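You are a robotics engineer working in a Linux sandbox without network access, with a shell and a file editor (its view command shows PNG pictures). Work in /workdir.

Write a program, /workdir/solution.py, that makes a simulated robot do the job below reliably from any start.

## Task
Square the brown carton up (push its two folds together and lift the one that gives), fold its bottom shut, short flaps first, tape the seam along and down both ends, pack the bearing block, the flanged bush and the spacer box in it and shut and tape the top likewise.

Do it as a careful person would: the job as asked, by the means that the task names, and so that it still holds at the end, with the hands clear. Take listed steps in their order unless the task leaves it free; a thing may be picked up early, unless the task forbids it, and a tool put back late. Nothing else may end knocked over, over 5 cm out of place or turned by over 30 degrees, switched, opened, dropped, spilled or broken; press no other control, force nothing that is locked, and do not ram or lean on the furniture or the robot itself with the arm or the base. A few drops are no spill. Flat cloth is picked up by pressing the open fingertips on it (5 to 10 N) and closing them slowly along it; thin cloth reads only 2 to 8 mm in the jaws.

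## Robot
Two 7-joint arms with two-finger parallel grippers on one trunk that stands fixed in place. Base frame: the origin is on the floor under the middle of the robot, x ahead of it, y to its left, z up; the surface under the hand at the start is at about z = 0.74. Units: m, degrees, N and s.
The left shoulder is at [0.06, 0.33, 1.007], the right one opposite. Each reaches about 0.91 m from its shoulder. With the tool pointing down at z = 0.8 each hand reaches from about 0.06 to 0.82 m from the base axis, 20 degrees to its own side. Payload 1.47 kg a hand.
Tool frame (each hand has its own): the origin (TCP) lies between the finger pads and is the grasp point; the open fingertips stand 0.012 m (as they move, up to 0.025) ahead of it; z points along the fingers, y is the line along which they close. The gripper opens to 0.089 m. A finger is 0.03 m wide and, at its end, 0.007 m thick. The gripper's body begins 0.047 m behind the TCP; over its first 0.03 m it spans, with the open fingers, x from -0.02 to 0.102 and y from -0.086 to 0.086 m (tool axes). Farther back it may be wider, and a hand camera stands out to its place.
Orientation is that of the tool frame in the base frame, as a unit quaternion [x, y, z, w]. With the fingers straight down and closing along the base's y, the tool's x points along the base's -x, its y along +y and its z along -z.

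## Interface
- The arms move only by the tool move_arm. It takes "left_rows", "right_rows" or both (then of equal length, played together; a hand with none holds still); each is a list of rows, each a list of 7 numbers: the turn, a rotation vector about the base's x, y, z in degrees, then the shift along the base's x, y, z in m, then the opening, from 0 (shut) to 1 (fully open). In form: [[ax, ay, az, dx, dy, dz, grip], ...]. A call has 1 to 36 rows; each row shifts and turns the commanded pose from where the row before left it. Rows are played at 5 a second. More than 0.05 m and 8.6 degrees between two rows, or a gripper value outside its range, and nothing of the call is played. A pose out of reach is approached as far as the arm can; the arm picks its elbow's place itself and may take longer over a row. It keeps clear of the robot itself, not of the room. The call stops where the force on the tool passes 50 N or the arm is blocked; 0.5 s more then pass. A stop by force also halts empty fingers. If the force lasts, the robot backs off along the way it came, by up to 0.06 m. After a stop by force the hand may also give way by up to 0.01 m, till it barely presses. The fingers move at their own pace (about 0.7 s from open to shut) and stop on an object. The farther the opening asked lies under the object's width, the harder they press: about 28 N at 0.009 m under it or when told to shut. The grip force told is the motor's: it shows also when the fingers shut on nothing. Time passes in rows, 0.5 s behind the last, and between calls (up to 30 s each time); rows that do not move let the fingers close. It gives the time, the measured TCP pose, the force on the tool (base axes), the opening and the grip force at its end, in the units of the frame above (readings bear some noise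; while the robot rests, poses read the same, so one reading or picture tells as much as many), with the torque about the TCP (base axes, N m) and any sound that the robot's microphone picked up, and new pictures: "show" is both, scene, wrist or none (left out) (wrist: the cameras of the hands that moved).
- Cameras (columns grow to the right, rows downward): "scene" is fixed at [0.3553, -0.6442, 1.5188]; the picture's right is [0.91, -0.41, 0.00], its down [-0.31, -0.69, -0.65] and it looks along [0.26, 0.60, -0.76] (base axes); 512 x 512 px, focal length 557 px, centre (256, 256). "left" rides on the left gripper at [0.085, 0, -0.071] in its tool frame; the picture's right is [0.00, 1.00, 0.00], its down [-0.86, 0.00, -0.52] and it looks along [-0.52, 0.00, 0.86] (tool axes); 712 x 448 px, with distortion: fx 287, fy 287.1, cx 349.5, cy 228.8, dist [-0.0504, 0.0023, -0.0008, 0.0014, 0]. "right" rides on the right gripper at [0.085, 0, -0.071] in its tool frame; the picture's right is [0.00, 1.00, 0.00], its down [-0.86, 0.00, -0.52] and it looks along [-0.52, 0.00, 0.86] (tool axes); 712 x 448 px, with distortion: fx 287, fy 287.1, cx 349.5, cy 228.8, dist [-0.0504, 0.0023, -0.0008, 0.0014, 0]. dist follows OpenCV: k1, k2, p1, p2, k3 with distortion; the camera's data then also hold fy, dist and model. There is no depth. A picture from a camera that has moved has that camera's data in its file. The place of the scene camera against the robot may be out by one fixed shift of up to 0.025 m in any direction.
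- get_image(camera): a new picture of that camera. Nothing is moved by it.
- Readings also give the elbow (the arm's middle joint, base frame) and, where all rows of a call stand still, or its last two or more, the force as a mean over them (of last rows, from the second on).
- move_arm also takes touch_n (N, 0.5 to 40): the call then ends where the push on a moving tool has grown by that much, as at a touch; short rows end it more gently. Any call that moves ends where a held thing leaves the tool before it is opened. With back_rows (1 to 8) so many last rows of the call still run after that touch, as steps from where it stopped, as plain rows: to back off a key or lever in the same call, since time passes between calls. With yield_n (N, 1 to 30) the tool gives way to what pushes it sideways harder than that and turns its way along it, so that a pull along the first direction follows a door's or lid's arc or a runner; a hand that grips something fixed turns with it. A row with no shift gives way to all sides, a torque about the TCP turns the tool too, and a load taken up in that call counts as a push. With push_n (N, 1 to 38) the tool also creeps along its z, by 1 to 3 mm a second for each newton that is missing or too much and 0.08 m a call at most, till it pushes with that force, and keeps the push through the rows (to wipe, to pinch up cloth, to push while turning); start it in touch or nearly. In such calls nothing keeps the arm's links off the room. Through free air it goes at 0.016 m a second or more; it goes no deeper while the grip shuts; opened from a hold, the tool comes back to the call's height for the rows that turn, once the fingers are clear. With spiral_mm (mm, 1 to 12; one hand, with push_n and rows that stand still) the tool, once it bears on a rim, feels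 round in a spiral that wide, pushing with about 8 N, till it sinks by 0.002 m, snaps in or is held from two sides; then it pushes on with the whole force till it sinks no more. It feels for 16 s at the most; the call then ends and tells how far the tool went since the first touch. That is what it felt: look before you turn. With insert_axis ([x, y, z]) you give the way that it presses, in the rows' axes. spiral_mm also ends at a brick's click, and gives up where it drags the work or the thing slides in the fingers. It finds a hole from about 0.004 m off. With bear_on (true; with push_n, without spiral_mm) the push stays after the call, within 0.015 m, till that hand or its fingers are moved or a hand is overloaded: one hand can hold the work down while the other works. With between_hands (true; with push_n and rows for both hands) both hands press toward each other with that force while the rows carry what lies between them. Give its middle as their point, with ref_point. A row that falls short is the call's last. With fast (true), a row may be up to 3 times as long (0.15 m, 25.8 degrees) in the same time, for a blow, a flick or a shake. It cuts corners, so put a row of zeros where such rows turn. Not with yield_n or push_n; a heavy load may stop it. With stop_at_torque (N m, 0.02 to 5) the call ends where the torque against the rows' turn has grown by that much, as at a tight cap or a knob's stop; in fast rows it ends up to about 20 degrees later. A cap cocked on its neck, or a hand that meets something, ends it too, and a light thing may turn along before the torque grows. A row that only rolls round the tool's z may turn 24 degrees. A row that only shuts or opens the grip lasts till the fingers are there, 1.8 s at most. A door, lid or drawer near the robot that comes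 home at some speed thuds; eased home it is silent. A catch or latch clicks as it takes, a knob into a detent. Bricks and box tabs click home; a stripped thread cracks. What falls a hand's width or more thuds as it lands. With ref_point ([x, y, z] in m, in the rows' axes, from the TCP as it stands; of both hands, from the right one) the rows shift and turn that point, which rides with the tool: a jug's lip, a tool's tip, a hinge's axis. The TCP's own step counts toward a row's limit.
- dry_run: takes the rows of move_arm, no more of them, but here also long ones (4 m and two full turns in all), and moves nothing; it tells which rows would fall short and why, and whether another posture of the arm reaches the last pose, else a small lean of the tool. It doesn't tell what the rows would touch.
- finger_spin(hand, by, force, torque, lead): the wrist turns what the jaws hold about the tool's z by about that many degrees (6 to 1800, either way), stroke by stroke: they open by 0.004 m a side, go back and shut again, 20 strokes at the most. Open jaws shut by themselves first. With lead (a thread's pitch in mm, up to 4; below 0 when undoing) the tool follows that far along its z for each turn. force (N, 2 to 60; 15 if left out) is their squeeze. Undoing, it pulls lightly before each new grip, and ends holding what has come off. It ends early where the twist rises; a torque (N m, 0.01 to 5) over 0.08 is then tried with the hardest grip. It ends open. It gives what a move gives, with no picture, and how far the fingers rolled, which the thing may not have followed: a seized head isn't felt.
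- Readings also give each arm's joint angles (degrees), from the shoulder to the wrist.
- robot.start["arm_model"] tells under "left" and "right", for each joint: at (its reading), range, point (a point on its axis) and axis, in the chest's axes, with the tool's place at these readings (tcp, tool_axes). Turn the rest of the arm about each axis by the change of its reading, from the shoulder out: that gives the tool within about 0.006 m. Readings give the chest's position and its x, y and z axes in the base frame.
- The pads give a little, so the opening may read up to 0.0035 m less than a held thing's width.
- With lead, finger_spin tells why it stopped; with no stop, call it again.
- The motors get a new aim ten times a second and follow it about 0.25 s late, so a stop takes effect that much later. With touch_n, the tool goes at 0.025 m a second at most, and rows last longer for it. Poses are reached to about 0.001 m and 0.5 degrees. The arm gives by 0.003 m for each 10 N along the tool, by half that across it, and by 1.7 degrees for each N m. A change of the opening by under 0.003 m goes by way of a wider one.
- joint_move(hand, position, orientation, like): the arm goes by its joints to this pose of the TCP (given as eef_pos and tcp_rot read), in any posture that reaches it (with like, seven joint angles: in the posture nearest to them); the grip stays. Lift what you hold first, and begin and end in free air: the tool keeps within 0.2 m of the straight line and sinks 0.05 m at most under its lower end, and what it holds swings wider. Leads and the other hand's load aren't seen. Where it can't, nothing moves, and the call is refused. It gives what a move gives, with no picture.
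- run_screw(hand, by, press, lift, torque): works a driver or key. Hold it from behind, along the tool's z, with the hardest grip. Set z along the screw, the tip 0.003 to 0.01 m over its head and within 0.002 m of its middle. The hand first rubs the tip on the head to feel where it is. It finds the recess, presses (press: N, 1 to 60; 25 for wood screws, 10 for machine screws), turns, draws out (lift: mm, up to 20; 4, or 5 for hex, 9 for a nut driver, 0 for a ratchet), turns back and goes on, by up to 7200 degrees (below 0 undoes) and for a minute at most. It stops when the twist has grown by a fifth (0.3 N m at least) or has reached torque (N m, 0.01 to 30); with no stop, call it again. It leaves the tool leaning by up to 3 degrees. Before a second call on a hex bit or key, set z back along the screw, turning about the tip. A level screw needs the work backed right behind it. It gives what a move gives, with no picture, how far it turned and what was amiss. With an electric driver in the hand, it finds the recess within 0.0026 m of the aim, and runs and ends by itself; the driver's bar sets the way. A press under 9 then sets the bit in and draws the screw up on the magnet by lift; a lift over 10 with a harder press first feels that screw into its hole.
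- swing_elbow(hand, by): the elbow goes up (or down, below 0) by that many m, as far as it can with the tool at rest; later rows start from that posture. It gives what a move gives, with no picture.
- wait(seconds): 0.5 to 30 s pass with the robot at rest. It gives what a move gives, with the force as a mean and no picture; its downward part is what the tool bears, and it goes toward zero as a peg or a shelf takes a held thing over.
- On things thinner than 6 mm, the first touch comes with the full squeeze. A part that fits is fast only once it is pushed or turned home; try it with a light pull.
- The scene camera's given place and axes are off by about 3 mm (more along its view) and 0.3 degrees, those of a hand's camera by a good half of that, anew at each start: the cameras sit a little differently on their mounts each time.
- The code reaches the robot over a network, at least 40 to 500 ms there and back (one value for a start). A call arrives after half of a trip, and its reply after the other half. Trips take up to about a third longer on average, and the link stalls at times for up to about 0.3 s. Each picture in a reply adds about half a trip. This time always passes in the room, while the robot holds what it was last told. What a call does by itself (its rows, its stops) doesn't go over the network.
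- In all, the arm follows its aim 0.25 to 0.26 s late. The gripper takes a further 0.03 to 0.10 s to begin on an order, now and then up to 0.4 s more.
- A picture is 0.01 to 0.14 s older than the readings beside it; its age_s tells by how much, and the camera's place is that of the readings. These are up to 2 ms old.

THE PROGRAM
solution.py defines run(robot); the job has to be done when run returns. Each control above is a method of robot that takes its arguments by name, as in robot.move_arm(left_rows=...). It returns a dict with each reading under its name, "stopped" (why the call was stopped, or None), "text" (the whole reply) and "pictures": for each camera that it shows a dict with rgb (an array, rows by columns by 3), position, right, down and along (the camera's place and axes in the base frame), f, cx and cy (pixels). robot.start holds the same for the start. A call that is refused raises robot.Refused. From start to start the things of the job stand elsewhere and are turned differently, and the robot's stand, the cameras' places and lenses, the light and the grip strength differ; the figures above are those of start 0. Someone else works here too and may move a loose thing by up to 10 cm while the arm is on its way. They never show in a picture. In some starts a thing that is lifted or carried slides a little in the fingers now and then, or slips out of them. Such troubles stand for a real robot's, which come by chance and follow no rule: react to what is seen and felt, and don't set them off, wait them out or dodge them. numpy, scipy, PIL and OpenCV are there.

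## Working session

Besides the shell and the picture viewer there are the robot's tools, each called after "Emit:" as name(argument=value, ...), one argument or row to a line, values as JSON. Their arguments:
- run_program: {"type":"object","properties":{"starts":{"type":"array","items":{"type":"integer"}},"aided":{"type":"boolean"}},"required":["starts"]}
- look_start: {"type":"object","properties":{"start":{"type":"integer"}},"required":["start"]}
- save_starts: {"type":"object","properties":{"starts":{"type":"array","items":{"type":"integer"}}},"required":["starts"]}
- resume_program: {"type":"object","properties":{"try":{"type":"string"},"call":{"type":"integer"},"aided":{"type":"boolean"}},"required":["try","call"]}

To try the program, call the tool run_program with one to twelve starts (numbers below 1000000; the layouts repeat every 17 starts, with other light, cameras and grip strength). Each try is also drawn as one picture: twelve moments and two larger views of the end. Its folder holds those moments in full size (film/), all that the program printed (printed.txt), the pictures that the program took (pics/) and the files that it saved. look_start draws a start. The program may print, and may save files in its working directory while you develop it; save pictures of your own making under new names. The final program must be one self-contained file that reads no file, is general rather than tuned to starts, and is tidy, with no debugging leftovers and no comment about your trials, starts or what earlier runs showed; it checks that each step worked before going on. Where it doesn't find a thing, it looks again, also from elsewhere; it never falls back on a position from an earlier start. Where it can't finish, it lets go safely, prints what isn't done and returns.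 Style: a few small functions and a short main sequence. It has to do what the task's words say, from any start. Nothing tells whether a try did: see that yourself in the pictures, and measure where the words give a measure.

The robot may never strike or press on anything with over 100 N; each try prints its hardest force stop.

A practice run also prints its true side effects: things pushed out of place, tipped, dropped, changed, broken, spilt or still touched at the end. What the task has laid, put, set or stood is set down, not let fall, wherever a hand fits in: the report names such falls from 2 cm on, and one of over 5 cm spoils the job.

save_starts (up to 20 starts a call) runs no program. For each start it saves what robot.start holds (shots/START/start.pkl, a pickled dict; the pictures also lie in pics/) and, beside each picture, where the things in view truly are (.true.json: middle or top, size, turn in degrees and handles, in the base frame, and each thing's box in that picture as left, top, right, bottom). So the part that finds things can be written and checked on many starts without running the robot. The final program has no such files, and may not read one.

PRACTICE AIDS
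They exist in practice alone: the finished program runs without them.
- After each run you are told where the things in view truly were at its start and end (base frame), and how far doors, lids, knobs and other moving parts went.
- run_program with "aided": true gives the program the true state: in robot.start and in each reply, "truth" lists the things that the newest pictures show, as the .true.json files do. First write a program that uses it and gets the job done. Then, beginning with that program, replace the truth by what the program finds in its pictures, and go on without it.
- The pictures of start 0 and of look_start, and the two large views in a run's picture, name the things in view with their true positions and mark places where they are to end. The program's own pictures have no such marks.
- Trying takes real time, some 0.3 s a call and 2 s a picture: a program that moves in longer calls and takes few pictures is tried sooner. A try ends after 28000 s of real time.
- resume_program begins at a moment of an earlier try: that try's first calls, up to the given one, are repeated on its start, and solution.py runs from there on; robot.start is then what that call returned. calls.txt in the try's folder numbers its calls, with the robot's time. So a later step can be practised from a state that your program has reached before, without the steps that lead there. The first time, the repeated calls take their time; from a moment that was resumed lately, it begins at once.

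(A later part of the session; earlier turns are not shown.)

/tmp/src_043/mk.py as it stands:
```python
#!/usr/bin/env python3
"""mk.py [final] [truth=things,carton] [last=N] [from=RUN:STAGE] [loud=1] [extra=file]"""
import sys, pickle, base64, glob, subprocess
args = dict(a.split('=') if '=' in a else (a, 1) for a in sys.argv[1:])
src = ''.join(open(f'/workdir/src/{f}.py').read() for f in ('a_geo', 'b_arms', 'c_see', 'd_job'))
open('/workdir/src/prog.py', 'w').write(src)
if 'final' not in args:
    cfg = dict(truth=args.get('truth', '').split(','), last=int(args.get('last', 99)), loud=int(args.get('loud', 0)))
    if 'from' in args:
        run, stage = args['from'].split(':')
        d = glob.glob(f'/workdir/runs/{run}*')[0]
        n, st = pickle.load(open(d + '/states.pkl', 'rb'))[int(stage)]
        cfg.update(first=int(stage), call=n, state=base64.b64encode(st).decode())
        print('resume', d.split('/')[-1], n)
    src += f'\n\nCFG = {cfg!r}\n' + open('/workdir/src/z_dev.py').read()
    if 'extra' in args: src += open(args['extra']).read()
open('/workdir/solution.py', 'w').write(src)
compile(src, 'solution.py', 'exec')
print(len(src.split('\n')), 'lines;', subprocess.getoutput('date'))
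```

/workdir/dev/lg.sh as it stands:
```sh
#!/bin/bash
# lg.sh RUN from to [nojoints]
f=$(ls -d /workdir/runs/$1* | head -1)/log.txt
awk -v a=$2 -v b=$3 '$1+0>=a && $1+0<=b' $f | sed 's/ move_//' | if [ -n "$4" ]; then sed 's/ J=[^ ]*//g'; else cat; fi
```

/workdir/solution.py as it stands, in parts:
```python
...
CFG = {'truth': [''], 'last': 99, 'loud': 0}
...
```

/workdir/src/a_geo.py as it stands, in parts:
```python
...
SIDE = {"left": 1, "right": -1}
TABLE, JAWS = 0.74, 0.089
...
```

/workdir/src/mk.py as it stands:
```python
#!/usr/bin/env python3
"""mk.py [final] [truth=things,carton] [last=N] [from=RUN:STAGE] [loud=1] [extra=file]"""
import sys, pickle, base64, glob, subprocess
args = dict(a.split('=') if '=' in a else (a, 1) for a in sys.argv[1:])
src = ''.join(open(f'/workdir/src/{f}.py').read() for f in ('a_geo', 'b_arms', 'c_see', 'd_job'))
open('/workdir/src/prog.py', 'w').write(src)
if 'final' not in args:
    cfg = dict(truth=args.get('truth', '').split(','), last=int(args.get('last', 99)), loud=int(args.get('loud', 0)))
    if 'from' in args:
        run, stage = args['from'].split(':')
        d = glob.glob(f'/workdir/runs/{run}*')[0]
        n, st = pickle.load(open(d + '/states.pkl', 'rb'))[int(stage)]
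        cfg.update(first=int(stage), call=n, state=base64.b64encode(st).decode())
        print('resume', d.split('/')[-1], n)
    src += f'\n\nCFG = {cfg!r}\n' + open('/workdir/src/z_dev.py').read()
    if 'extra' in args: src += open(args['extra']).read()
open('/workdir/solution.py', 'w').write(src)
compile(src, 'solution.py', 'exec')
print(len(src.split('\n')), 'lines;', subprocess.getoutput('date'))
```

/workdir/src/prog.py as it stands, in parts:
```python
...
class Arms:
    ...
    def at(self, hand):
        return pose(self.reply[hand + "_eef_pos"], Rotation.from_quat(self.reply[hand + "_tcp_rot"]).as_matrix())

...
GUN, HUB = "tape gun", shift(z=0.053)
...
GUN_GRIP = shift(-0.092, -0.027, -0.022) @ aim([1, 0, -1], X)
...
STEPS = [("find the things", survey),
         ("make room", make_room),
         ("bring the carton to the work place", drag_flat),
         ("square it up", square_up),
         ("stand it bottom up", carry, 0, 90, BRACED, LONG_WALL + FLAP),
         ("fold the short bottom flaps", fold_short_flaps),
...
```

View /workdir/v/a.png

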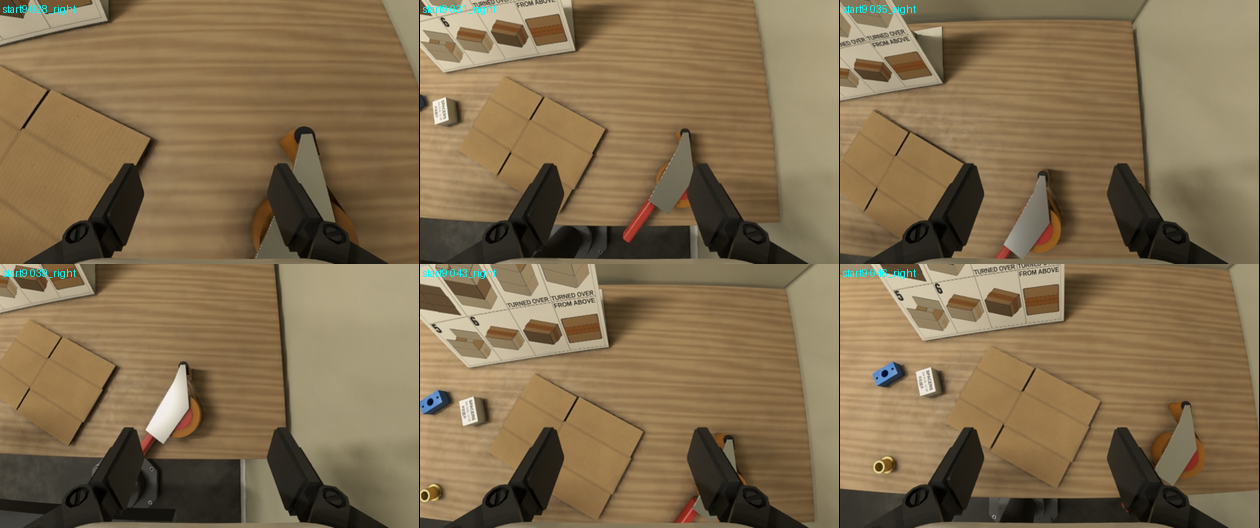

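```bash
cd /workdir/src && ../dev/lg.sh 042_start26 180 194 1 | cut -c1-60; cat > x3.py <<'E'

def fix(job):
    job.arms.reply = job.arms.robot.start
    job.arms.goal = {h: job.arms.at(h) for h in SIDE}
    job.seen[GUN][2, 3] = TABLE; job.widths[GUN] = (0.022, 1)
    job.gun_home = job.seen[GUN] @ HUB @ GUN_GRIP
STEPS.insert(8, ("fix", fix)); CFG["call"] = 189
E
./mk.py from=042_start26:8 last=10 extra=x3.py
```

```text
180 t=353 wait tape:770 |l p=[0.491,0.065,0.949] e=[0,0,0],0
181 t=354 let_go:839 |l p=[0.491,0.065,0.949] e=[0,0,0],0 F=
182 t=356 let_go:840 |l p=[0.491,0.065,0.949] e=[0,0,0],0 F=
183 t=357 let_go:839 |l p=[0.491,0.065,0.949] e=[0,0,0],0 F=
184 t=359 let_go:840 |l p=[0.49,0.065,1.096] e=[-1,0,-4],0 F
185 t=364 see_carton:458 |l p=[0.516,0.251,1.104] e=[1,2,-4]
186 t=365 joint see_carton:460 |l p=[0.515,0.249,1.108] e=[0
187 t=366 joint see_carton:460 |r p=[0.515,-0.172,1.108] e=[
188 t=367 see_carton:461 |l p=[0.515,0.249,1.108] e=[0,0,0],
189 t=367 get_i see_carton:461
190 t=367 get_i see_carton:461
191 t=374 tape:764 |l p=[0.494,0.063,0.998] e=[0,-1,0],0 F=[
192 t=375 tape:765 |l p=[0.496,0.063,0.944] e=[1,-1,6],0 F=[
193 t=377 tape:766 |l p=[0.491,0.065,0.946] e=[2,-1,4],0 F=[
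194 t=378 tape:767/bear_down:746 |l p=[0.49,0.065,0.946] e=[
resume 042_start26 168
1137 lines; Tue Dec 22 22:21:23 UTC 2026
```

Emit:
resume_program(
  try="042_start26",
  call=188,
  aided=true,
)

```text
start 26: the program ran to its end; ended at 873 s after 349 calls; force stops 0; side effects: none; picture: runs/045_start26/film.png
truly, at the start (base frame, m): brown carton middle [0.578, -0.019, 0.742], turned -118.0 degrees; bearing block middle [0.649, 0.303, 0.753], turned -60.0 degrees; brown carton inside top [0.539, 0.002, 0.818], turned -118.0 degrees; flanged bush middle [0.397, 0.287, 0.755], turned -172.0 degrees; spacer box middle [0.624, 0.175, 0.755], turned -163.0 degrees; brown carton back bottom flap middle [0.43, -0.11, 0.751], turned to 0.0 degrees (shut 90.0, open 0.0); brown carton right bottom flap middle [0.421, -0.134, 0.744], turned to -0.0 degrees (shut 90.0, open 0.0); brown carton back wall middle [0.508, -0.151, 0.751], turned to 178.0 degrees (shut 90.0, open 0.0); brown carton right wall middle [0.496, -0.174, 0.744], turned to 2.0 degrees (shut 90.0, open 0.0); brown carton back top flap middle [0.586, -0.193, 0.751], turned to 0.0 degrees (shut 90.0, open 0.0); brown carton right top flap middle [0.571, -0.213, 0.744], turned to -0.0 degrees (shut 90.0, open 0.0); brown carton left bottom flap middle [0.515, 0.043, 0.748], turned to 0.0 degrees (shut 90.0, open 0.0); brown carton front bottom flap middle [0.5, 0.023, 0.742], turned to 0.0 degrees (shut 90.0, open 0.0); brown carton left wall middle [0.59, 0.003, 0.748], turned to 2.0 degrees (shut 90.0, open 0.0); brown carton front top flap middle [0.657, -0.061, 0.742], turned to 0.0 degrees (shut 90.0, open 0.0); red tape gun middle [0.562, -0.359, 0.769], turned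 -3.0 degrees
truly, at the end (base frame, m): brown carton middle [0.523, -0.027, 0.866], turned -22.0 degrees; bearing block middle [0.639, 0.401, 0.753], turned -60.0 degrees; flanged bush middle [0.499, 0.398, 0.755], turned -170.0 degrees; spacer box middle [0.619, 0.519, 0.755], turned -164.0 degrees; brown carton front bottom flap middle [0.534, 0.001, 0.94], turned to 52.9 degrees (shut 90.0, open 0.0); brown carton back bottom flap middle [0.574, 0.085, 0.94], turned to 53.0 degrees (shut 90.0, open 0.0); brown carton left bottom flap middle [0.494, 0.065, 0.914], turned to 88.8 degrees (shut 90.0, open 0.0); brown carton right bottom flap middle [0.614, 0.021, 0.914], turned to 88.8 degrees (shut 90.0, open 0.0); brown carton left wall middle [0.46, 0.081, 0.866], turned to 87.4 degrees (shut 90.0, open 0.0); brown carton back wall middle [0.586, 0.113, 0.866], turned to 92.6 degrees (shut 90.0, open 0.0); brown carton right wall middle [0.649, 0.005, 0.866], turned to 87.4 degrees (shut 90.0, open 0.0); brown carton left top flap middle [0.46, 0.081, 0.782], turned to 0.0 degrees (shut 90.0, open 0.0); red tape gun middle [0.562, -0.514, 0.786], turned -15.0 degrees; brown carton front top flap middle [0.523, -0.027, 0.778], turned to 1.0 degrees (shut 90.0, open 0.0); brown carton back top flap middle [0.585, 0.112, 0.778], turned to 1.0 degrees (shut 90.0, open 0.0); brown carton right top flap middle [0.649, 0.005, 0.782], turned to -0.0 degrees (shut 90.0, open 0.0)
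truly, parts that move: brown carton back bottom flap turns from 90 (shut) to 0 (open) degrees: 0 at the start, -1.5 to 90.3 on the way, 53 at the end; brown carton right bottom flap turns from 90 (shut) to 0 (open) degrees: -0 at the start, -0 to 112.1 on the way, 88.8 at the end; brown carton back wall turns from 90 (shut) to 0 (open) degrees: 178 at the start, 68 to 178 on the way, 92.6 at the end; brown carton right wall turns from 90 (shut) to 0 (open) degrees: 2 at the start, 2 to 112 on the way, 87.4 at the end; brown carton back top flap turns from 90 (shut) to 0 (open) degrees: 0 at the start, -1.4 to 3.2 on the way, 1 at the end; brown carton right top flap turns from 90 (shut) to 0 (open) degrees: -0 at the start, -0 to -0 on the way, -0 at the end; brown carton left bottom flap turns from 90 (shut) to 0 (open) degrees: 0 at the start, 0 to 117.4 on the way, 88.8 at the end; brown carton front bottom flap turns from 90 (shut) to 0 (open) degrees: 0 at the start, -1.5 to 90.3 on the way, 52.9 at the end
TROUBLE 243 tape the bottom Trouble('the tape gun could not be gripped') ['tape:825', 'take_gun:787']
TROUBLE 315 tape the bottom Trouble('the tape gun could not be gripped') ['tape:825', 'take_gun:787']
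TROUBLE 387 tape the bottom Trouble('the tape gun could not be gripped') ['tape:825', 'take_gun:787']
TROUBLE 459 tape the bottom Trouble('the tape gun could not be gripped') ['tape:825', 'take_gun:787']
TROUBLE 531 tape the bottom Trouble('the tape gun could not be gripped') ['tape:825', 'take_gun:787']
GAVE UP 9 tape the bottom the tape gun could not be gripped
```

```bash
cd /workdir/src && ls && ../dev/lg.sh 045 186 230 1 | cut -c1-260 | head -80; grep -n "see\|TROUBLE\|GAVE" ../runs/045*/log.txt | cut -c1-200 | head -40
```

```text
a_geo.py
b_arms.py
c_see.py
chk.py
d_job.py
k.py
k2.py
k3.py
k4.py
k5.py
k6.py
k7.py
k8.py
k9.py
lay.pkl
mc.py
mk.py
off.py
prog.py
sub.py
t1.py
t10.py
t11.py
t12.py
t13.py
t2.py
t3.py
t4.py
t5.py
t6.py
t7.py
t8.py
t9.py
x1.py
x2.py
x3.py
z_dev.py
190 t=370 joint tape:820 |r p=[0.711,-0.025,1.146] e=[0,0,0],0 F=[0.1,-0.1,-0.4] w=89.0/0.0
191 t=375 tape:821 |l p=[0.494,0.063,0.998] e=[0,-1,0],0 F=[-0.1,-0.9,0.2] w=88.2/0.0
192 t=377 tape:822 |l p=[0.496,0.063,0.943] e=[1,-1,5],0 F=[1.5,-1.2,7.7] w=90.1/2.5
193 t=378 tape:823 |l p=[0.491,0.065,0.946] e=[1,-1,5],0 F=[-1.0,0.2,10.3] w=60.8/7.0
194 t=380 tape:824/bear_down:802 |l p=[0.49,0.065,0.946] e=[1,-2,9],0 F=[-4.6,0.6,16.4] w=46.2/3.5
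195 t=385 take_gun:787/pick:505 |l p=[0.49,0.065,0.946] e=[1,-1,9],0 F=[-3.6,0.3,15.7] w=46.2/4.2 |r p=[0.504,-0.374,0.88] e=[0,-1,-1],0 F=[0.0,0.3,-0.3] w=89.0/0.1
196 t=386 pick:506/locate:463 |l p=[0.49,0.065,0.946] e=[1,-1,9],0 F=[-4.0,0.6,16.8] w=46.2/2.9 |r p=[0.503,-0.374,0.881] e=[0,-1,0],0 F=[0.0,-0.2,0.2] w=89.0/0.1
197 t=386 get_i pick:506/locate:463
198 t=388 take_gun:787/pick:510 |l p=[0.491,0.065,0.946] e=[1,-1,9],0 F=[-5.6,0.8,17.7] w=46.2/3.1 |r p=[0.503,-0.374,1.014] e=[0,-1,0],0 F=[0.5,-0.1,0.2] w=89.0/0.1
199 t=391 take_gun:787/pick:505 |l p=[0.491,0.065,0.946] e=[1,-1,9],0 F=[-3.6,1.4,16.2] w=46.2/3.0 |r p=[0.487,-0.433,0.888] e=[0,0,1],0 F=[-0.2,-1.2,0.4] w=89.0/0.1
200 t=392 pick:506/locate:463 |l p=[0.491,0.065,0.946] e=[1,-1,9],0 F=[-3.7,0.2,16.1] w=46.2/3.0 |r p=[0.487,-0.433,0.888] e=[0,0,0],0 F=[-0.0,0.0,-0.1] w=89.0/0.1
201 t=392 get_i pick:506/locate:463
202 t=394 pick:508/take:209 |l p=[0.491,0.065,0.946] e=[1,-1,9],0 F=[-3.6,0.7,16.1] w=46.2/3.3 |r p=[0.488,-0.434,0.827] e=[0,-1,0],0 F=[-0.1,0.2,-0.3] w=56.1/0.0
203 t=395 pick:508/take:210 |l p=[0.491,0.065,0.948] e=[0,0,0],0 F=[-2.4,0.5,6.5] w=45.4/2.1 |r p=[0.488,-0.433,0.82] e=[0,0,0],0 F=[0.2,-0.6,0.1] w=56.1/0.1 STOP row 1 (right hand): the force on the tool changed by as muc
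204 t=396 wait pick:508/take:210 |l p=[0.491,0.065,0.948] e=[0,0,0],0 F=[-2.9,1.2,7.0] w=45.4/2.7
205 t=398 pick:508/take:210 |l p=[0.492,0.064,0.946] e=[3,-2,9],1 F=[-6.2,1.0,21.7] w=46.4/5.4
206 t=399 pick:508/take:216 |l p=[0.492,0.064,0.946] e=[3,-2,9],1 F=[-6.1,0.8,20.8] w=46.4/5.1 |r p=[0.487,-0.432,0.887] e=[-1,1,0],0 F=[0.1,-0.1,-0.5] w=56.1/0.1
207 t=401 take_gun:787/pick:510 |l p=[0.492,0.064,0.946] e=[3,-2,9],1 F=[-5.3,1.2,20.6] w=46.4/4.3 |r p=[0.486,-0.432,1.017] e=[-1,1,1],0 F=[0.0,-0.4,0.0] w=56.1/0.0
208 t=402 take_gun:787/pick:505 |l p=[0.492,0.064,0.946] e=[3,-2,9],1 F=[-5.5,0.7,21.0] w=46.4/5.3 |r p=[0.485,-0.433,0.886] e=[-3,0,-1],0 F=[-0.2,0.3,-0.2] w=89.0/0.0
209 t=403 pick:506/locate:463 |l p=[0.492,0.064,0.946] e=[3,-2,9],1 F=[-5.2,1.4,21.3] w=46.4/4.9 |r p=[0.486,-0.434,0.887] e=[-2,0,-1],0 F=[-0.2,0.2,0.0] w=89.0/0.1
210 t=403 get_i pick:506/locate:463
211 t=405 pick:508/take:209 |l p=[0.492,0.064,0.946] e=[3,-2,9],1 F=[-4.8,0.7,21.5] w=46.4/4.9 |r p=[0.486,-0.434,0.827] e=[-3,0,0],0 F=[0.1,0.7,-0.1] w=55.8/0.1
212 t=406 pick:508/take:210 |l p=[0.492,0.064,0.949] e=[0,0,0],0 F=[-3.4,1.0,7.2] w=44.6/1.6 |r p=[0.487,-0.435,0.818] e=[0,0,0],0 F=[-0.6,-0.2,-0.3] w=55.8/0.0 STOP row 1 (right hand): the force on the tool changed by as muc
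213 t=407 wait pick:508/take:210 |l p=[0.492,0.064,0.949] e=[0,0,0],0 F=[-3.0,1.4,7.0] w=44.6/0.7
214 t=408 pick:508/take:210 |l p=[0.493,0.064,0.945] e=[3,-2,9],1 F=[-2.5,1.7,22.3] w=46.5/4.4
215 t=410 pick:508/take:216 |l p=[0.493,0.064,0.945] e=[3,-3,9],1 F=[-1.5,0.3,22.3] w=46.5/4.2 |r p=[0.489,-0.433,0.889] e=[0,1,1],0 F=[-0.5,-0.4,-0.6] w=55.8/0.1
216 t=411 take_gun:787/pick:510 |l p=[0.493,0.064,0.945] e=[3,-3,9],1 F=[-3.0,0.0,21.9] w=46.5/4.7 |r p=[0.488,-0.434,1.018] e=[0,0,1],0 F=[0.1,-0.2,0.0] w=55.8/0.0
217 t=413 take_gun:787/pick:505 |l p=[0.493,0.064,0.945] e=[3,-3,9],1 F=[-2.0,0.1,22.7] w=46.5/4.9 |r p=[0.49,-0.436,0.888] e=[1,-1,0],0 F=[0.0,-0.3,1.1] w=88.7/0.0
218 t=414 pick:506/locate:463 |l p=[0.493,0.064,0.945] e=[3,-3,9],1 F=[-2.6,0.1,22.3] w=46.5/4.2 |r p=[0.49,-0.435,0.888] e=[1,-1,0],0 F=[-0.4,-0.1,0.1] w=88.7/0.1
219 t=414 get_i pick:506/locate:463
220 t=416 pick:508/take:209 |l p=[0.493,0.064,0.945] e=[3,-2,9],1 F=[-2.9,0.0,23.7] w=46.5/5.0 |r p=[0.489,-0.434,0.828] e=[0,0,1],0 F=[-0.4,-1.2,-0.4] w=56.1/0.2
221 t=417 pick:508/take:210 |l p=[0.493,0.064,0.948] e=[0,0,0],0 F=[-1.7,1.2,6.6] w=45.1/0.4 |r p=[0.489,-0.435,0.821] e=[0,0,0],0 F=[0.2,-0.6,0.6] w=56.1/0.1 STOP row 1 (right hand): the force on the tool changed by as muc
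222 t=418 wait pick:508/take:210 |l p=[0.493,0.064,0.948] e=[0,0,0],0 F=[-1.7,1.0,6.8] w=45.1/0.7
223 t=419 pick:508/take:210 |l p=[0.493,0.064,0.946] e=[4,-3,9],1 F=[1.3,-1.9,19.1] w=46.1/3.1
224 t=420 pick:508/take:216 |l p=[0.493,0.064,0.946] e=[4,-2,9],1 F=[0.8,-1.1,20.4] w=46.1/4.0 |r p=[0.49,-0.434,0.886] e=[1,1,-1],0 F=[-0.2,0.6,0.4] w=56.1/0.1
225 t=422 take_gun:787/pick:510 |l p=[0.493,0.064,0.946] e=[4,-2,9],1 F=[0.7,-1.9,19.6] w=46.1/3.2 |r p=[0.49,-0.434,1.017] e=[1,0,1],0 F=[-0.2,-0.1,0.4] w=56.1/0.1
226 t=424 take_gun:787/pick:505 |l p=[0.493,0.064,0.946] e=[4,-2,9],1 F=[0.6,0.0,20.3] w=46.1/3.7 |r p=[0.491,-0.436,0.888] e=[3,-1,1],0 F=[0.3,-0.1,1.2] w=88.7/0.0
227 t=425 pick:506/locate:463 |l p=[0.493,0.064,0.946] e=[4,-2,9],1 F=[0.8,-1.2,20.5] w=46.1/3.6 |r p=[0.491,-0.435,0.888] e=[3,-1,1],0 F=[-0.1,0.1,0.2] w=88.7/0.0
228 t=425 get_i pick:506/locate:463
229 t=426 pick:508/take:209 |l p=[0.493,0.064,0.946] e=[4,-2,9],1 F=[-0.6,-0.8,21.3] w=46.1/3.6 |r p=[0.493,-0.435,0.827] e=[2,-1,0],0 F=[1.0,0.3,0.5] w=56.2/0.0
230 t=428 pick:508/take:210 |l p=[0.494,0.064,0.948] e=[0,0,0],0 F=[-2.7,0.8,7.1] w=44.9/0.5 |r p=[0.494,-0.435,0.823] e=[0,0,0],0 F=[-0.3,-0.1,0.3] w=56.2/0.1 STOP row 1 (right hand): the force on the tool changed by as muc
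11:  see 197 tape gun true (0.580,-0.432,-7.0) vis (0.457,-0.429,-8.0) (0.03, 1) [-122.4,-11.2,-1.0] [0.42, 0.12]
16:  see 201 tape gun true (0.580,-0.432,-7.0) vis (0.458,-0.429,-8.1) (0.03, 1) [-121.7,-11.8,-1.1] [0.44, 0.12]
26:  see 210 tape gun true (0.580,-0.433,-7.0) vis (0.460,-0.430,-8.1) (0.03, 1) [-119.8,-11.5,-1.1] [0.44, 0.1]
36:  see 219 tape gun true (0.581,-0.433,-7.0) vis (0.459,-0.430,-8.1) (0.03, 1) [-121.6,-11.8,-1.1] [0.44, 0.1]
46:  see 228 tape gun true (0.583,-0.433,-7.0) vis (0.461,-0.430,-8.1) (0.03, 1) [-121.7,-11.8,-1.1] [0.44, 0.13]
56:  see 237 tape gun true (0.583,-0.438,-8.0) vis (0.461,-0.433,-8.5) (0.03, 1) [-121.3,-12.4,-0.5] [0.43, 0.13]
63:TROUBLE 243 tape the bottom Trouble('the tape gun could not be gripped') ['tape:825', 'take_gun:787']
71:251 t=459 move_ see_carton:484 |l p=[0.514,0.248,1.108] e=[-1,-1,0],0 F=[-0.2,0.4,-1.1] w=88.4/0.2 J=[0,-24,-2,131,42,52,-14] |r p=[0.516,-0.172,1.108] e=[1,-1,0],0 F=[-0.2,-0.5,0.1] w=89.0/0.0 J=[
72:252 t=459 joint see_carton:486 |l p=[0.515,0.249,1.108] e=[0,0,0],0 F=[0.1,0.2,0.5] w=88.4/0.1 J=[0,-24,-2,131,42,52,-14]
73:253 t=464 joint see_carton:486 |r p=[0.515,-0.172,1.108] e=[0,0,0],0 F=[0.0,-0.8,0.6] w=89.0/0.0 J=[11,-23,-1,131,40,43,-4]
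74:254 t=464 move_ see_carton:487 |l p=[0.515,0.249,1.108] e=[0,0,0],0 F=[-0.2,-0.0,0.0] w=88.4/0.0 J=[0,-24,-2,131,42,52,-14] |r p=[0.515,-0.172,1.108] e=[0,0,0],0 F=[-0.3,-0.2,-0.2] w=89.0/0.1 J=[11
75:255 t=464 get_i see_carton:487
76:256 t=464 get_i see_carton:487
86:  see 264 tape gun true (0.584,-0.447,-9.0) vis (0.462,-0.440,-9.2) (0.03, 1) [-121.4,-12.9,-0.2] [0.42, 0.1]
96:  see 273 tape gun true (0.586,-0.447,-9.0) vis (0.464,-0.440,-9.2) (0.03, 1) [-121.7,-12.8,-0.2] [0.43, 0.12]
106:  see 282 tape gun true (0.586,-0.455,-9.0) vis (0.465,-0.447,-9.9) (0.03, 1) [-121.2,-11.9,-0.9] [0.43, 0.11]
116:  see 291 tape gun true (0.587,-0.455,-10.0) vis (0.468,-0.448,-10.3) (0.03, 1) [-119.4,-13.2,-0.3] [0.43, 0.12]
126:  see 300 tape gun true (0.588,-0.460,-10.0) vis (0.467,-0.450,-11.1) (0.03, 1) [-121.1,-11.2,-1.1] [0.43, 0.13]
136:  see 309 tape gun true (0.589,-0.460,-10.0) vis (0.468,-0.451,-11.1) (0.03, 1) [-121.5,-12.0,-1.1] [0.44, 0.11]
143:TROUBLE 315 tape the bottom Trouble('the tape gun could not be gripped') ['tape:825', 'take_gun:787']
151:323 t=560 move_ see_carton:484 |l p=[0.515,0.249,1.108] e=[0,0,0],0 F=[0.2,-0.9,0.7] w=88.9/0.1 J=[0,-24,-2,130,43,53,-15] |r p=[0.516,-0.173,1.109] e=[1,-1,1],0 F=[-1.1,-0.5,0.3] w=88.7/0.2 J=[-1
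152:324 t=561 joint see_carton:486 |l p=[0.515,0.249,1.108] e=[0,0,0],0 F=[0.9,-0.6,-0.7] w=88.9/0.0 J=[0,-24,-2,130,43,52,-14]
153:325 t=562 joint see_carton:486 |r p=[0.516,-0.172,1.108] e=[0,0,0],0 F=[-0.9,0.2,-0.3] w=88.7/0.1 J=[11,-23,-1,131,40,43,-4]
154:326 t=563 move_ see_carton:487 |l p=[0.515,0.249,1.108] e=[0,0,0],0 F=[-0.1,0.4,0.2] w=88.9/0.0 J=[0,-24,-2,130,43,52,-14] |r p=[0.516,-0.171,1.108] e=[1,0,0],0 F=[0.1,-0.3,0.1] w=88.6/0.2 J=[11,-
155:327 t=563 get_i see_carton:487
156:328 t=563 get_i see_carton:487
166:  see 336 tape gun true (0.589,-0.460,-10.0) vis (0.468,-0.451,-11.1) (0.03, 1) [-121.1,-11.8,-1.1] [0.42, 0.12]
176:  see 345 tape gun true (0.589,-0.468,-11.0) vis (0.471,-0.457,-12.2) (0.03, 1) [-118.3,-11.7,-1.2] [0.42, 0.12]
186:  see 354 tape gun true (0.589,-0.470,-11.0) vis (0.468,-0.458,-11.8) (0.03, 1) [-121.4,-11.8,-0.8] [0.43, 0.13]
196:  see 363 tape gun true (0.591,-0.471,-11.0) vis (0.472,-0.460,-12.2) (0.03, 1) [-119.2,-11.6,-1.2] [0.44, 0.13]
206:  see 372 tape gun true (0.591,-0.471,-11.0) vis (0.470,-0.458,-12.2) (0.03, 1) [-121.4,-10.8,-1.2] [0.43, 0.14]
216:  see 381 tape gun true (0.593,-0.472,-12.0) vis (0.472,-0.459,-12.2) (0.03, 1) [-120.7,-12.8,-0.2] [0.45, 0.1]
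223:TROUBLE 387 tape the bottom Trouble('the tape gun could not be gripped') ['tape:825', 'take_gun:787']
231:395 t=663 move_ see_carton:484 |l p=[0.514,0.248,1.108] e=[-1,-1,-1],0 F=[0.6,0.0,-0.2] w=88.7/0.0 J=[2,-24,-4,131,41,52,-14] |r p=[0.514,-0.171,1.107] e=[-1,1,-1],0 F=[0.7,0.2,-0.7] w=88.8/0.0 J=
232:396 t=664 joint see_carton:486 |l p=[0.516,0.249,1.108] e=[0,0,0],0 F=[0.3,0.2,0.0] w=88.7/0.1 J=[0,-24,-2,130,42,52,-14]
233:397 t=665 joint see_carton:486 |r p=[0.515,-0.172,1.108] e=[0,0,0],0 F=[0.2,0.0,-0.1] w=88.8/0.1 J=[11,-23,0,131,40,43,-4]
234:398 t=666 move_ see_carton:487 |l p=[0.515,0.249,1.108] e=[0,0,0],0 F=[-0.2,-0.2,-0.3] w=88.7/0.0 J=[0,-24,-2,130,42,52,-14] |r p=[0.515,-0.172,1.109] e=[0,0,0],0 F=[0.2,-0.1,0.1] w=88.8/0.1 J=[11
235:399 t=666 get_i see_carton:487
236:400 t=666 get_i see_carton:487
246:  see 408 tape gun true (0.593,-0.472,-12.0) vis (0.471,-0.459,-12.2) (0.03, 1) [-121.5,-12.7,-0.2] [0.44, 0.11]
```

```bash
cd /workdir/src && cat a_geo.py b_arms.py
```

```text
"""Erects the brown carton, tapes its bottom, packs three parts in it and tapes its top."""
import re
from contextlib import suppress
from functools import lru_cache

import cv2
import numpy as np
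from numpy.linalg import inv, norm
from scipy.spatial.transform import Rotation

X, Y, UP = np.eye(3)
SIDE = {"left": 1, "right": -1}
TABLE, JAWS = 0.74, 0.089

# Postures of an arm, as joint angles, from which the moves that follow stay within the joints' ranges.
ELBOW_UP = [25, 10, -15, 110, 10, 60, 0]
ELBOW_OUT = [100, -65, -100, 130, -15, 20, -125]
CAMERA_UNDER = [8, 26, 7, 80, 41, 53, 107]

# The carton: half its inner length and width, half the height of its long and short walls.
LENGTH, WIDTH, LONG_WALL, SHORT_WALL = 0.1, 0.075, 0.0505, 0.047
FLAP, BOARD = 0.075, 0.0035
LID = LONG_WALL + BOARD

# Its shapes. Standing, they are the angles by which the upper flaps are folded in: short, long, short, long.
FLAT, LYING, ON_END, TAPED = "flat", "lying", "on end", "taped"
OPEN, BRACED, HALF_SHUT, FOLDED = (0, 0, 0, 0), (41, 0, 0, 0), (58, 0, 58, 0), (87, 41, 87, 41)


class Trouble(Exception):
    """A step did not work."""


def need(condition, trouble):
    if not condition:
        raise Trouble(trouble)


# ---------------------------------------------------------------- geometry

def sin(degrees):
    return np.sin(np.radians(degrees))


def cos(degrees):
    return np.cos(np.radians(degrees))


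def pose(position=(0, 0, 0), axes=np.eye(3)):
    frame = np.eye(4)
    frame[:3, :3], frame[:3, 3] = axes, position
    return frame


def shift(x=0.0, y=0.0, z=0.0):
    return pose([x, y, z])


def turn(degrees, axis=UP):
    return pose(axes=Rotation.from_rotvec(axis * np.radians(degrees)).as_matrix())


def aim(z, x):
    """The turn whose z axis is z and whose x axis is nearest to x."""
    z, y = np.divide(z, norm(z)), np.cross(z, x) / norm(np.cross(z, x))
    return pose(axes=np.column_stack([np.cross(y, z), y, z]))


def above(frame, height):
    return shift(z=height) @ frame


def placed(frame, points):
    return points @ frame[:3, :3].T + frame[:3, 3]


def heading(frame):
    return np.degrees(np.arctan2(frame[1, 0], frame[0, 0]))


def step(a, b):
    """The turn and shift from pose a to pose b, as a row has them."""
    return np.r_[np.degrees(Rotation.from_matrix(b[:3, :3] @ a[:3, :3].T).as_rotvec()), b[:3, 3] - a[:3, 3]]


def apart(a, b):
    return norm(a[:3, 3] - b[:3, 3])


def between(a, b, share):
    """A level pose part of the way from a to b."""
    return pose(step(a, b)[3:] * share) @ a @ turn(step(a, b)[2] * share)


def wrist(tool):
    """A tool pose as lean, roll and position; blending these never winds the wrist up."""
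    axis = np.cross(-UP, tool[:3, 2])
    lean = axis * np.arccos(np.clip(-tool[2, 2], -1, 1)) / max(norm(axis), 1e-9)
    return np.r_[np.degrees(lean), heading(Rotation.from_rotvec(-lean).as_matrix() @ tool[:3, :3]), tool[:3, 3]]


def from_wrist(values):
    return pose(values[4:], Rotation.from_rotvec(np.radians(values[:3])).as_matrix()) @ turn(values[3]) @ aim(-UP, X)


def blend(ways, speed):
    """Row by row, the number of the leg and the hands' poses on their ways."""
    points = np.array([[wrist(tool) for tool in poses] for poses in zip(*ways)])
    for leg, (start, end) in enumerate(zip(points, points[1:])):
        count = max(max(norm(c[4:]) * 5 / speed, (norm(c[:3]) + abs(c[3])) / 8.5) for c in end - start)
        for values in np.linspace(start, end, int(count) + 2)[1:]:
            yield leg, list(map(from_wrist, values))


def fingertips(y, z, lean, camera, grip):
    """The tool, leaning towards +y, with one edge of its fingertips at (0, y, z).

    The edge is that on the camera's side, which is towards +y (camera = 1) or -y (camera = -1).
    """
    ahead = np.interp(grip, [0, 0.5, 0.65, 0.8, 1], [0.0245, 0.0237, 0.0216, 0.0185, 0.0126])
    return shift(0, y, z) @ aim([0, -sin(lean), -cos(lean)], camera * Y) @ shift(-0.015, 0, -ahead)


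def watching(eye, target):
    """The tool pose that has the hand's camera at eye, looking at target."""
    along = np.subtract(target, eye)
    return pose(eye) @ aim(along, np.cross(along, X)) @ inv(shift(0.085, 0, -0.071) @ aim([-0.517, 0, 0.856], Y))


def in_reach(tool):
    """Whether the left hand can take this pose."""
    x, y, z = placed(inv(tool), np.array([0.06, 0.33, 1.007]))
    return np.hypot(np.hypot(x, y) - 0.076, z + 0.247) < 0.62 and -150 < wrist(tool)[3] < 120


# ---------------------------------------------------------------- moving

class Arms:
    """Moves the hands through poses and keeps the newest readings."""

    def __init__(self, robot):
        self.robot, self.reply, self.heard = robot, robot.start, []
        self.goal = {hand: self.at(hand) for hand in SIDE}
        self.grip = dict.fromkeys(SIDE, 1.0)
        self.brown = {}
        self.loads = {}  # for each hand that carries something, the tool pose that puts it back

    def at(self, hand):
        return pose(self.reply[hand + "_eef_pos"], Rotation.from_quat(self.reply[hand + "_tcp_rot"]).as_matrix())

    def force(self, hand):
        return np.array(self.reply.get(hand + "_mean force", self.reply[hand + "_force"]))

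    def width(self, hand):
        return self.reply[hand + "_width"]

    def move(self, ways, speed=0.2, grip=None, settle=False, **options):
        """Takes each hand in ways through its list of poses, the hands in step. Tells whether a touch ended it."""
        if grip is not None:
            self.grip.update(dict.fromkeys(ways, float(grip)))
        path = list(blend([[self.goal[hand], *way] for hand, way in ways.items()], speed))
        path += path[-1:] * (3 if settle else 0)
        idle = {hand: [self.goal[hand]] for hand in SIDE if hand not in ways}
        while path:
            count = len(path) if len(path) <= 36 else 32
            why = self.play(list(ways), [poses for _, poses in path[:count]], options)
            if why:
                self.move(idle, 0.04)  # a stop takes the push off the other hand too
                leg = path[int(re.search(r"row (\d+)", why)[1]) - 1][0] + ("out of reach" in why)
                return "as was asked" in why or self.move({hand: ways[hand][leg:] for hand in ways}, speed, None, settle, **options)
            path = path[count:]
        return False

    def play(self, hands, path, options):
        """Plays the path in one call. Tells why it ended early, if that was harmless."""
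        rows = {hand + "_rows": [] for hand in hands}
        for poses in path:
            for hand, tool in zip(hands, poses):
                rows[hand + "_rows"].append(step(self.goal[hand], tool).tolist() + [self.grip[hand]])
                self.goal[hand] = tool
        reply = self.reply = self.robot.move_arm(**rows, **options)
        self.heard += reply["text"].partition("heard: ")[2].partition("\n")[0].split(", ")
        why = reply["stopped"] or "".join(re.findall("hand out of reach.*", reply["text"]))
        if why:
            self.reply = self.robot.wait(seconds=0.5)
            self.goal.update({hand: self.at(hand) for hand in (SIDE if reply["stopped"] else hands)})
            lost = [self.loads.pop(hand) for hand in list(self.loads) if f"({hand} hand): the held thing left" in why]
            need(not lost, "a thing slipped out of the fingers")
            need(re.search("as was asked|left the tool|out of reach", why), why)
        return why

    def go(self, hand, *poses, **how):
        return self.move({hand: poses or [self.goal[hand]]}, **how)

    def both(self, place, values, **how):
        """Moves both hands through place(side, value) for each of the values."""
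        return self.move({hand: [place(side, value) for value in values] for hand, side in SIDE.items()}, **how)

    def reposture(self, hand, tool, posture=ELBOW_UP):
        """Goes to a pose in free air with the arm in about this posture."""
        self.reply = self.robot.joint_move(hand=hand, position=tool[:3, 3].tolist(), like=posture,
                                           orientation=Rotation.from_matrix(tool[:3, :3]).as_quat().tolist())
        self.goal[hand] = self.at(hand) if self.reply["stopped"] else tool
        need(not self.reply["stopped"], self.reply["stopped"])

    def take(self, hand, tool, width):
        """Comes down on a thing of this width and grips it at the tool pose. Tells whether it is held."""
        opening = min(1, (width + 0.026) / JAWS)
        self.go(hand, above(tool, 0.05), grip=opening)
        if not self.go(hand, tool, touch_n=6):
            self.go(hand, grip=0)
            if abs(self.width(hand) - width) < 0.005:
                self.loads[hand] = tool
                return True
            self.go(hand, grip=opening)
        self.go(hand, above(tool, 0.11))
        return False

    def set_down(self, hand, tool, start=0.03):
        """Lowers the hand's load by feel from this height over the tool pose, and lets go once it stands."""
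        self.go(hand, above(tool, start), speed=0.15)
        stands = self.go(hand, above(tool, -0.012), speed=0.02, touch_n=3)
        need(stands and apart(self.at(hand), tool) < 0.045, "a thing could not be set down")
        del self.loads[hand]
        self.go(hand, grip=max(0.05, self.width(hand) + 0.005) / JAWS)  # any wider, the knuckles jam in the carton

    def look(self, *hands):
        self.move({hand: [self.goal[hand]] for hand in hands})
        pictures = {hand: self.robot.get_image(camera=hand)["pictures"][hand] for hand in hands}
        return [View(picture, self.brown.setdefault(hand, brown_of(picture))) for hand, picture in pictures.items()]
```

```bash
cd /workdir/src && cat c_see.py
```

```text
# ---------------------------------------------------------------- seeing

def blurred(image, width):
    return cv2.GaussianBlur(np.float32(image), (0, 0), width)


def sample(image, pixels):
    return cv2.remap(image, np.float32(pixels.real), np.float32(pixels.imag), cv2.INTER_LINEAR)


def tints_of(rgb):
    """Each pixel's brightness, redness and blueness, as logarithms."""
    red, green, blue = cv2.split(np.log(blurred(rgb, 0.7) + 8))
    return np.dstack([green, red - green, blue - green])


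def brown_of(picture):
    """The table's tints in a picture that it mostly fills; they take out a camera's colour cast."""
    return np.median(tints_of(picture["rgb"][120:280, 160:550]), axis=(0, 1))


class View:
    """A picture without distortion, its tints relative to the table's."""

    def __init__(self, picture, brown):
        lens = np.array([[picture["f"], 0, picture["cx"]], [0, picture["fy"], picture["cy"]], [0, 0, 1]])
        maps = cv2.initUndistortRectifyMap(lens, np.float64(picture["dist"]), None, lens, picture["rgb"].shape[1::-1], cv2.CV_32F)
        self.tints = tints_of(cv2.remap(picture["rgb"], *maps, cv2.INTER_CUBIC, borderMode=cv2.BORDER_REPLICATE)) - brown
        self.matrix = lens @ [picture["right"], picture["down"], picture["along"]]
        self.eye = np.array(picture["position"])

    def pixels(self, points):
        """Where points show, as column + 1j * row."""
        u, v, depth = np.moveaxis((points - self.eye) @ self.matrix.T, -1, 0)
        return (u + 1j * v) / np.maximum(depth, 0.01)

    def outlines(self, colour, height, least, most):
        """The patches of a colour whose area is in these bounds, as x and y at this height over the table."""
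        mask = cv2.morphologyEx(np.uint8(COLOURS[colour](*cv2.split(self.tints))), cv2.MORPH_OPEN, np.ones((2, 2)))
        for contour in cv2.findContours(mask, cv2.RETR_EXTERNAL, cv2.CHAIN_APPROX_NONE)[0]:
            rays = np.c_[contour[:, 0], np.ones(len(contour))] @ inv(self.matrix).T
            outline = np.float32(self.eye[:2] + rays[:, :2] * (self.eye[2] - TABLE - height) / np.maximum(-rays[:, 2:], 0.05))
            if least < cv2.contourArea(outline) < most:
                yield outline

    def support(self, pairs, blur):
        """How well the picture bears out an edge through each of these pairs of near points."""
        at, beside = np.moveaxis(self.pixels(pairs), -1, 0)
        return (sample(self.edges(round(blur, 1)), at) @ [1, 1j] * np.conj(beside - at) / (beside - at + 1e-9)).real

    @lru_cache(8)
    def edges(self, blur):
        """How sharp an edge each pixel lies on, as a vector that turns twice as fast as the edge."""
        down, right = np.gradient(np.dstack([self.tints[..., 0], 3 * blurred(self.tints[..., 1:], 0.8)]), axis=(0, 1))
        edges = ((down - 1j * right) ** 2).sum(2)
        edges /= abs(edges) + blurred(abs(edges), 3) + 3e-4
        return blurred(np.dstack([edges.real, edges.imag]), blur)


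class Model:
    """A thing's edges: those of flat panels, each given by three corners, and of rings (radius, z) in a frame."""

    def __init__(self, panels=(), rings=(), frame=pose(), arc=(0, 360)):
        self.panels = [placed(frame, corners) for corners in panels]
        sides = [side for a, b, c in self.panels for side in ((a, b), (a, c), (b, b + c - a), (c, b + c - a))]
        spacing = max([0.0] + [norm(b - a) for a, b in sides]) / 16
        lines = [np.linspace(a, b, int(norm(b - a) / spacing) + 3)[1:] for a, b in sides]
        round_it = np.linspace(*arc, 41)
        lines += [placed(frame, np.c_[r * cos(round_it), r * sin(round_it), z + 0 * round_it]) for r, z in rings]
        self.pairs = np.vstack([np.stack([line, line + np.gradient(line, axis=0) / 10], 1)[:-1] for line in lines])

    def seen_from(self, eye):
        pairs = self.pairs
        for a, b, c in self.panels:
            u, v, far = ((pairs[:, 0] - eye) @ np.linalg.pinv([b - a, c - a, a - eye])).T
            pairs = pairs[(far < 1.015) | (np.minimum(u, v) < 0) | (np.maximum(u, v) > far)]
        return pairs

    def fit(self, views, guess, reach, twist, grain):
        """Shifts and turns the guess in its xy plane, in ever finer steps. Gives the best score and its pose."""
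        for grain, angle in (grain, 3.0), (grain / 2.7, 1.1), (grain / 8, 0.4):
            count = int(reach / grain)
            grid = grain * np.mgrid[-count:count + 1, -count:count + 1].reshape(2, -1).T @ guess[:3, :2].T
            turned = [guess @ turn(degrees) for degrees in np.arange(-twist, twist + 0.1, angle)]
            scores = 0
            for view in views:
                eye = placed(inv(guess), view.eye)
                pairs, blur = self.seen_from(eye), 0.5 + 100 * grain / norm(eye)
                scores += np.array([view.support(placed(frame, pairs) + grid[:, None, None], blur).mean(1) for frame in turned])
            best = np.unravel_index(scores.argmax(), scores.shape)
            guess, reach, twist = pose(grid[best[1]]) @ turned[best[0]], 1.6 * grain, min(twist, 1.6 * angle)
        return scores[best] / len(views), guess


def panel(frame, half, height):
    """A panel that stands on the frame's x axis."""
    return placed(frame, np.array([[-half, 0, 0], [half, 0, 0], [-half, 0, height]]))


def box(x, y, low, high, frame=pose()):
    """The four walls and the lid of a box that reaches x and y from its middle."""
    walls = [panel(frame @ turn(90 * quarter) @ shift(0, b, low), a, high - low) for quarter, (a, b) in enumerate(2 * [(x, y), (y, x)])]
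    return walls + [panel(frame @ shift(0, y, high) @ turn(90, X), x, 2 * y)]


def hinge(carton, yaw):
    """A flap's hinge, y pointing outward: yaw 0 and 180 are the short flaps, 90 and 270 the long ones."""
    return carton @ turn(yaw) @ (shift(0, WIDTH, LONG_WALL) if yaw % 180 else shift(0, LENGTH, SHORT_WALL))


def flap_panel(yaw, angle):
    return panel(hinge(pose(), yaw) @ turn(angle, X) @ shift(y=BOARD / 2), LENGTH if yaw % 180 else WIDTH, FLAP)


def carton_model(shape, floor):
    """The carton with its middle at the origin, on a table at z = floor."""
    if shape == FLAT:
        return Model([panel(shift(0, -0.05, 0.01) @ turn(90, X), LONG_WALL + FLAP, far) for far in (0.2, -0.152)])
    if shape == LYING:
        return Model(box(LONG_WALL + FLAP, LENGTH, floor, -floor, pose(axes=[X, Y - 0.08 * UP, UP])))
    if shape == ON_END:
        return Model(box(WIDTH + 0.002, 0.088, floor, -floor, shift(y=0.036)))
    if shape == TAPED:
        return Model(box(WIDTH + 0.002, LENGTH + 0.001, floor, LID) + box(0.024, LENGTH, floor, LID)[4:])
    return Model(box(WIDTH + 0.002, LENGTH + 0.002, floor, 0.049)[:4] + list(map(flap_panel, (0, 90, 180, 270), shape)))


def tape_shows(views, carton):
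    """Whether the lid is redder all along its seam than beside it."""
    seam = placed(carton, np.array([[[x, y, LID] for y in np.linspace(-0.085, 0.085, 7)] for x in (0, -0.05, 0.05)]))
    redness = np.array([sample(blurred(view.tints[..., 1], 1.5), view.pixels(seam)) for view in views])
    return (redness[:, 0] - redness[:, 1:].max(1)).max(0).min() > 0.07


def find_carton(views, shape, guess, wide):
    """The carton's pose, if it has this shape."""
    reach, twist = (0.22, 60) if wide else (0.125, 21)
    score, found = carton_model(shape, TABLE - guess[2, 3]).fit(views, guess, reach, twist, 0.008)
    return found if score > 0.21 and (shape != TAPED or tape_shows(views, found)) else None


COLOURS = {"wood": lambda bright, red, blue: (bright > -0.6) & (abs(red) < 0.08) & (abs(blue) < 0.15),
           "white": lambda bright, red, blue: (bright > -0.2) & (red < -0.07) & (red > -0.35) & (blue > 0.16),
           "blue": lambda bright, red, blue: (red < -0.42) & (blue > 0.55),
           "brass": lambda bright, red, blue: (blue + red < -0.17) & (red < 0.15),
           "red": lambda bright, red, blue: (red > 0.4) & (blue > 0)}


def find_room(views):
    """The x of the table's near edge, and that of the leaflet's foot."""
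    def nearest(colour):
        outlines = [outline for view in views for outline in view.outlines(colour, 0, 0.02, np.inf)]
        points = np.vstack([[[1.0, 0]]] + outlines)
        return points[abs(points[:, 1]) < 0.25, 0]
    edge, foot = nearest("wood").min(), nearest("white")
    return edge, foot[foot > min(edge + 0.2, 0.99)].min()


# The gun's frame has its origin on top of the roll's hub and its x axis along the handle.
GUN, HUB = "tape gun", shift(z=0.053)
HANDLE = shift(-0.124, -0.027, -0.024)
ROLL = [(0.0135, 0.004), (0.0375, -0.001), (0.0545, -0.001)]
GUN_FLAT = Model(box(0.064, 0.01, -0.006, 0.014, HANDLE), ROLL, HUB)
GUN_ON_EDGE = Model(box(0.064, 0.011, -0.015, 0.015, HANDLE), [(0.0545, -0.001), (0.0545, -0.049)],
                    shift(z=0.018) @ turn(-6.4, Y) @ turn(90, X) @ inv(HANDLE), (0, 180))
BUSH = [(0.0165, 0.03), (0.0115, 0.03), (0.023, 0.005)]


def brick(width, height):
    return Model(box(0.035, width / 2, 0, height)), 90, (width, 0.07)


# Each thing's colour, with the height and the area at which it shows, and the ways in which the thing
# can lie: its model, how far it can be turned, and its width for fingers that close along y and along x.
THINGS = {GUN: ("red", 0.05, 0.0045, [(GUN_FLAT, 90, (0.022, 1)), (GUN_ON_EDGE, 90, (0.03, 1))]),
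          "flanged bush": ("brass", 0.015, 0.0012, [(Model(rings=BUSH), 0, (0.033, 0.033)),
                                                    (Model((), BUSH, shift(0, 0.015, 0.023) @ turn(104, X)), 180, (0.03, 1))]),
          "bearing block": ("blue", 0.02, 0.003, [brick(0.04, 0.026), brick(0.026, 0.04)]),
          "spacer box": ("white", 0.025, 0.003, [brick(0.045, 0.03), brick(0.03, 0.045)])}


def find(views, name):
    """A thing's place and its widths: the best fit at any patch of its colour."""
    colour, height, area, ways = THINGS[name]
    best, found = 0.35, None
    for view in views:
        for outline in view.outlines(colour, height, area / 3, area * 2.5):
            (x, y), _ = cv2.minEnclosingCircle(outline)
            for model, twist, widths in ways if 0.28 < x < 0.95 and abs(y) < 0.75 else ():
                score, place = model.fit([view], shift(x, y, TABLE), 0.017, twist, 0.004)
                if score > best:
                    best, found = score, (place, widths)
    return found


def gun_in_hand(view, expected):
    """Where the gun is, if it has slid or swung between the fingers."""
    score, place = Model((), ROLL, turn(-90, X)).fit([view], expected @ turn(90, X), 0.025, 15, 0.002)
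    need(score > 0.15, "the tape gun does not sit in the hand as it should")
    return place @ turn(-90, X)
```

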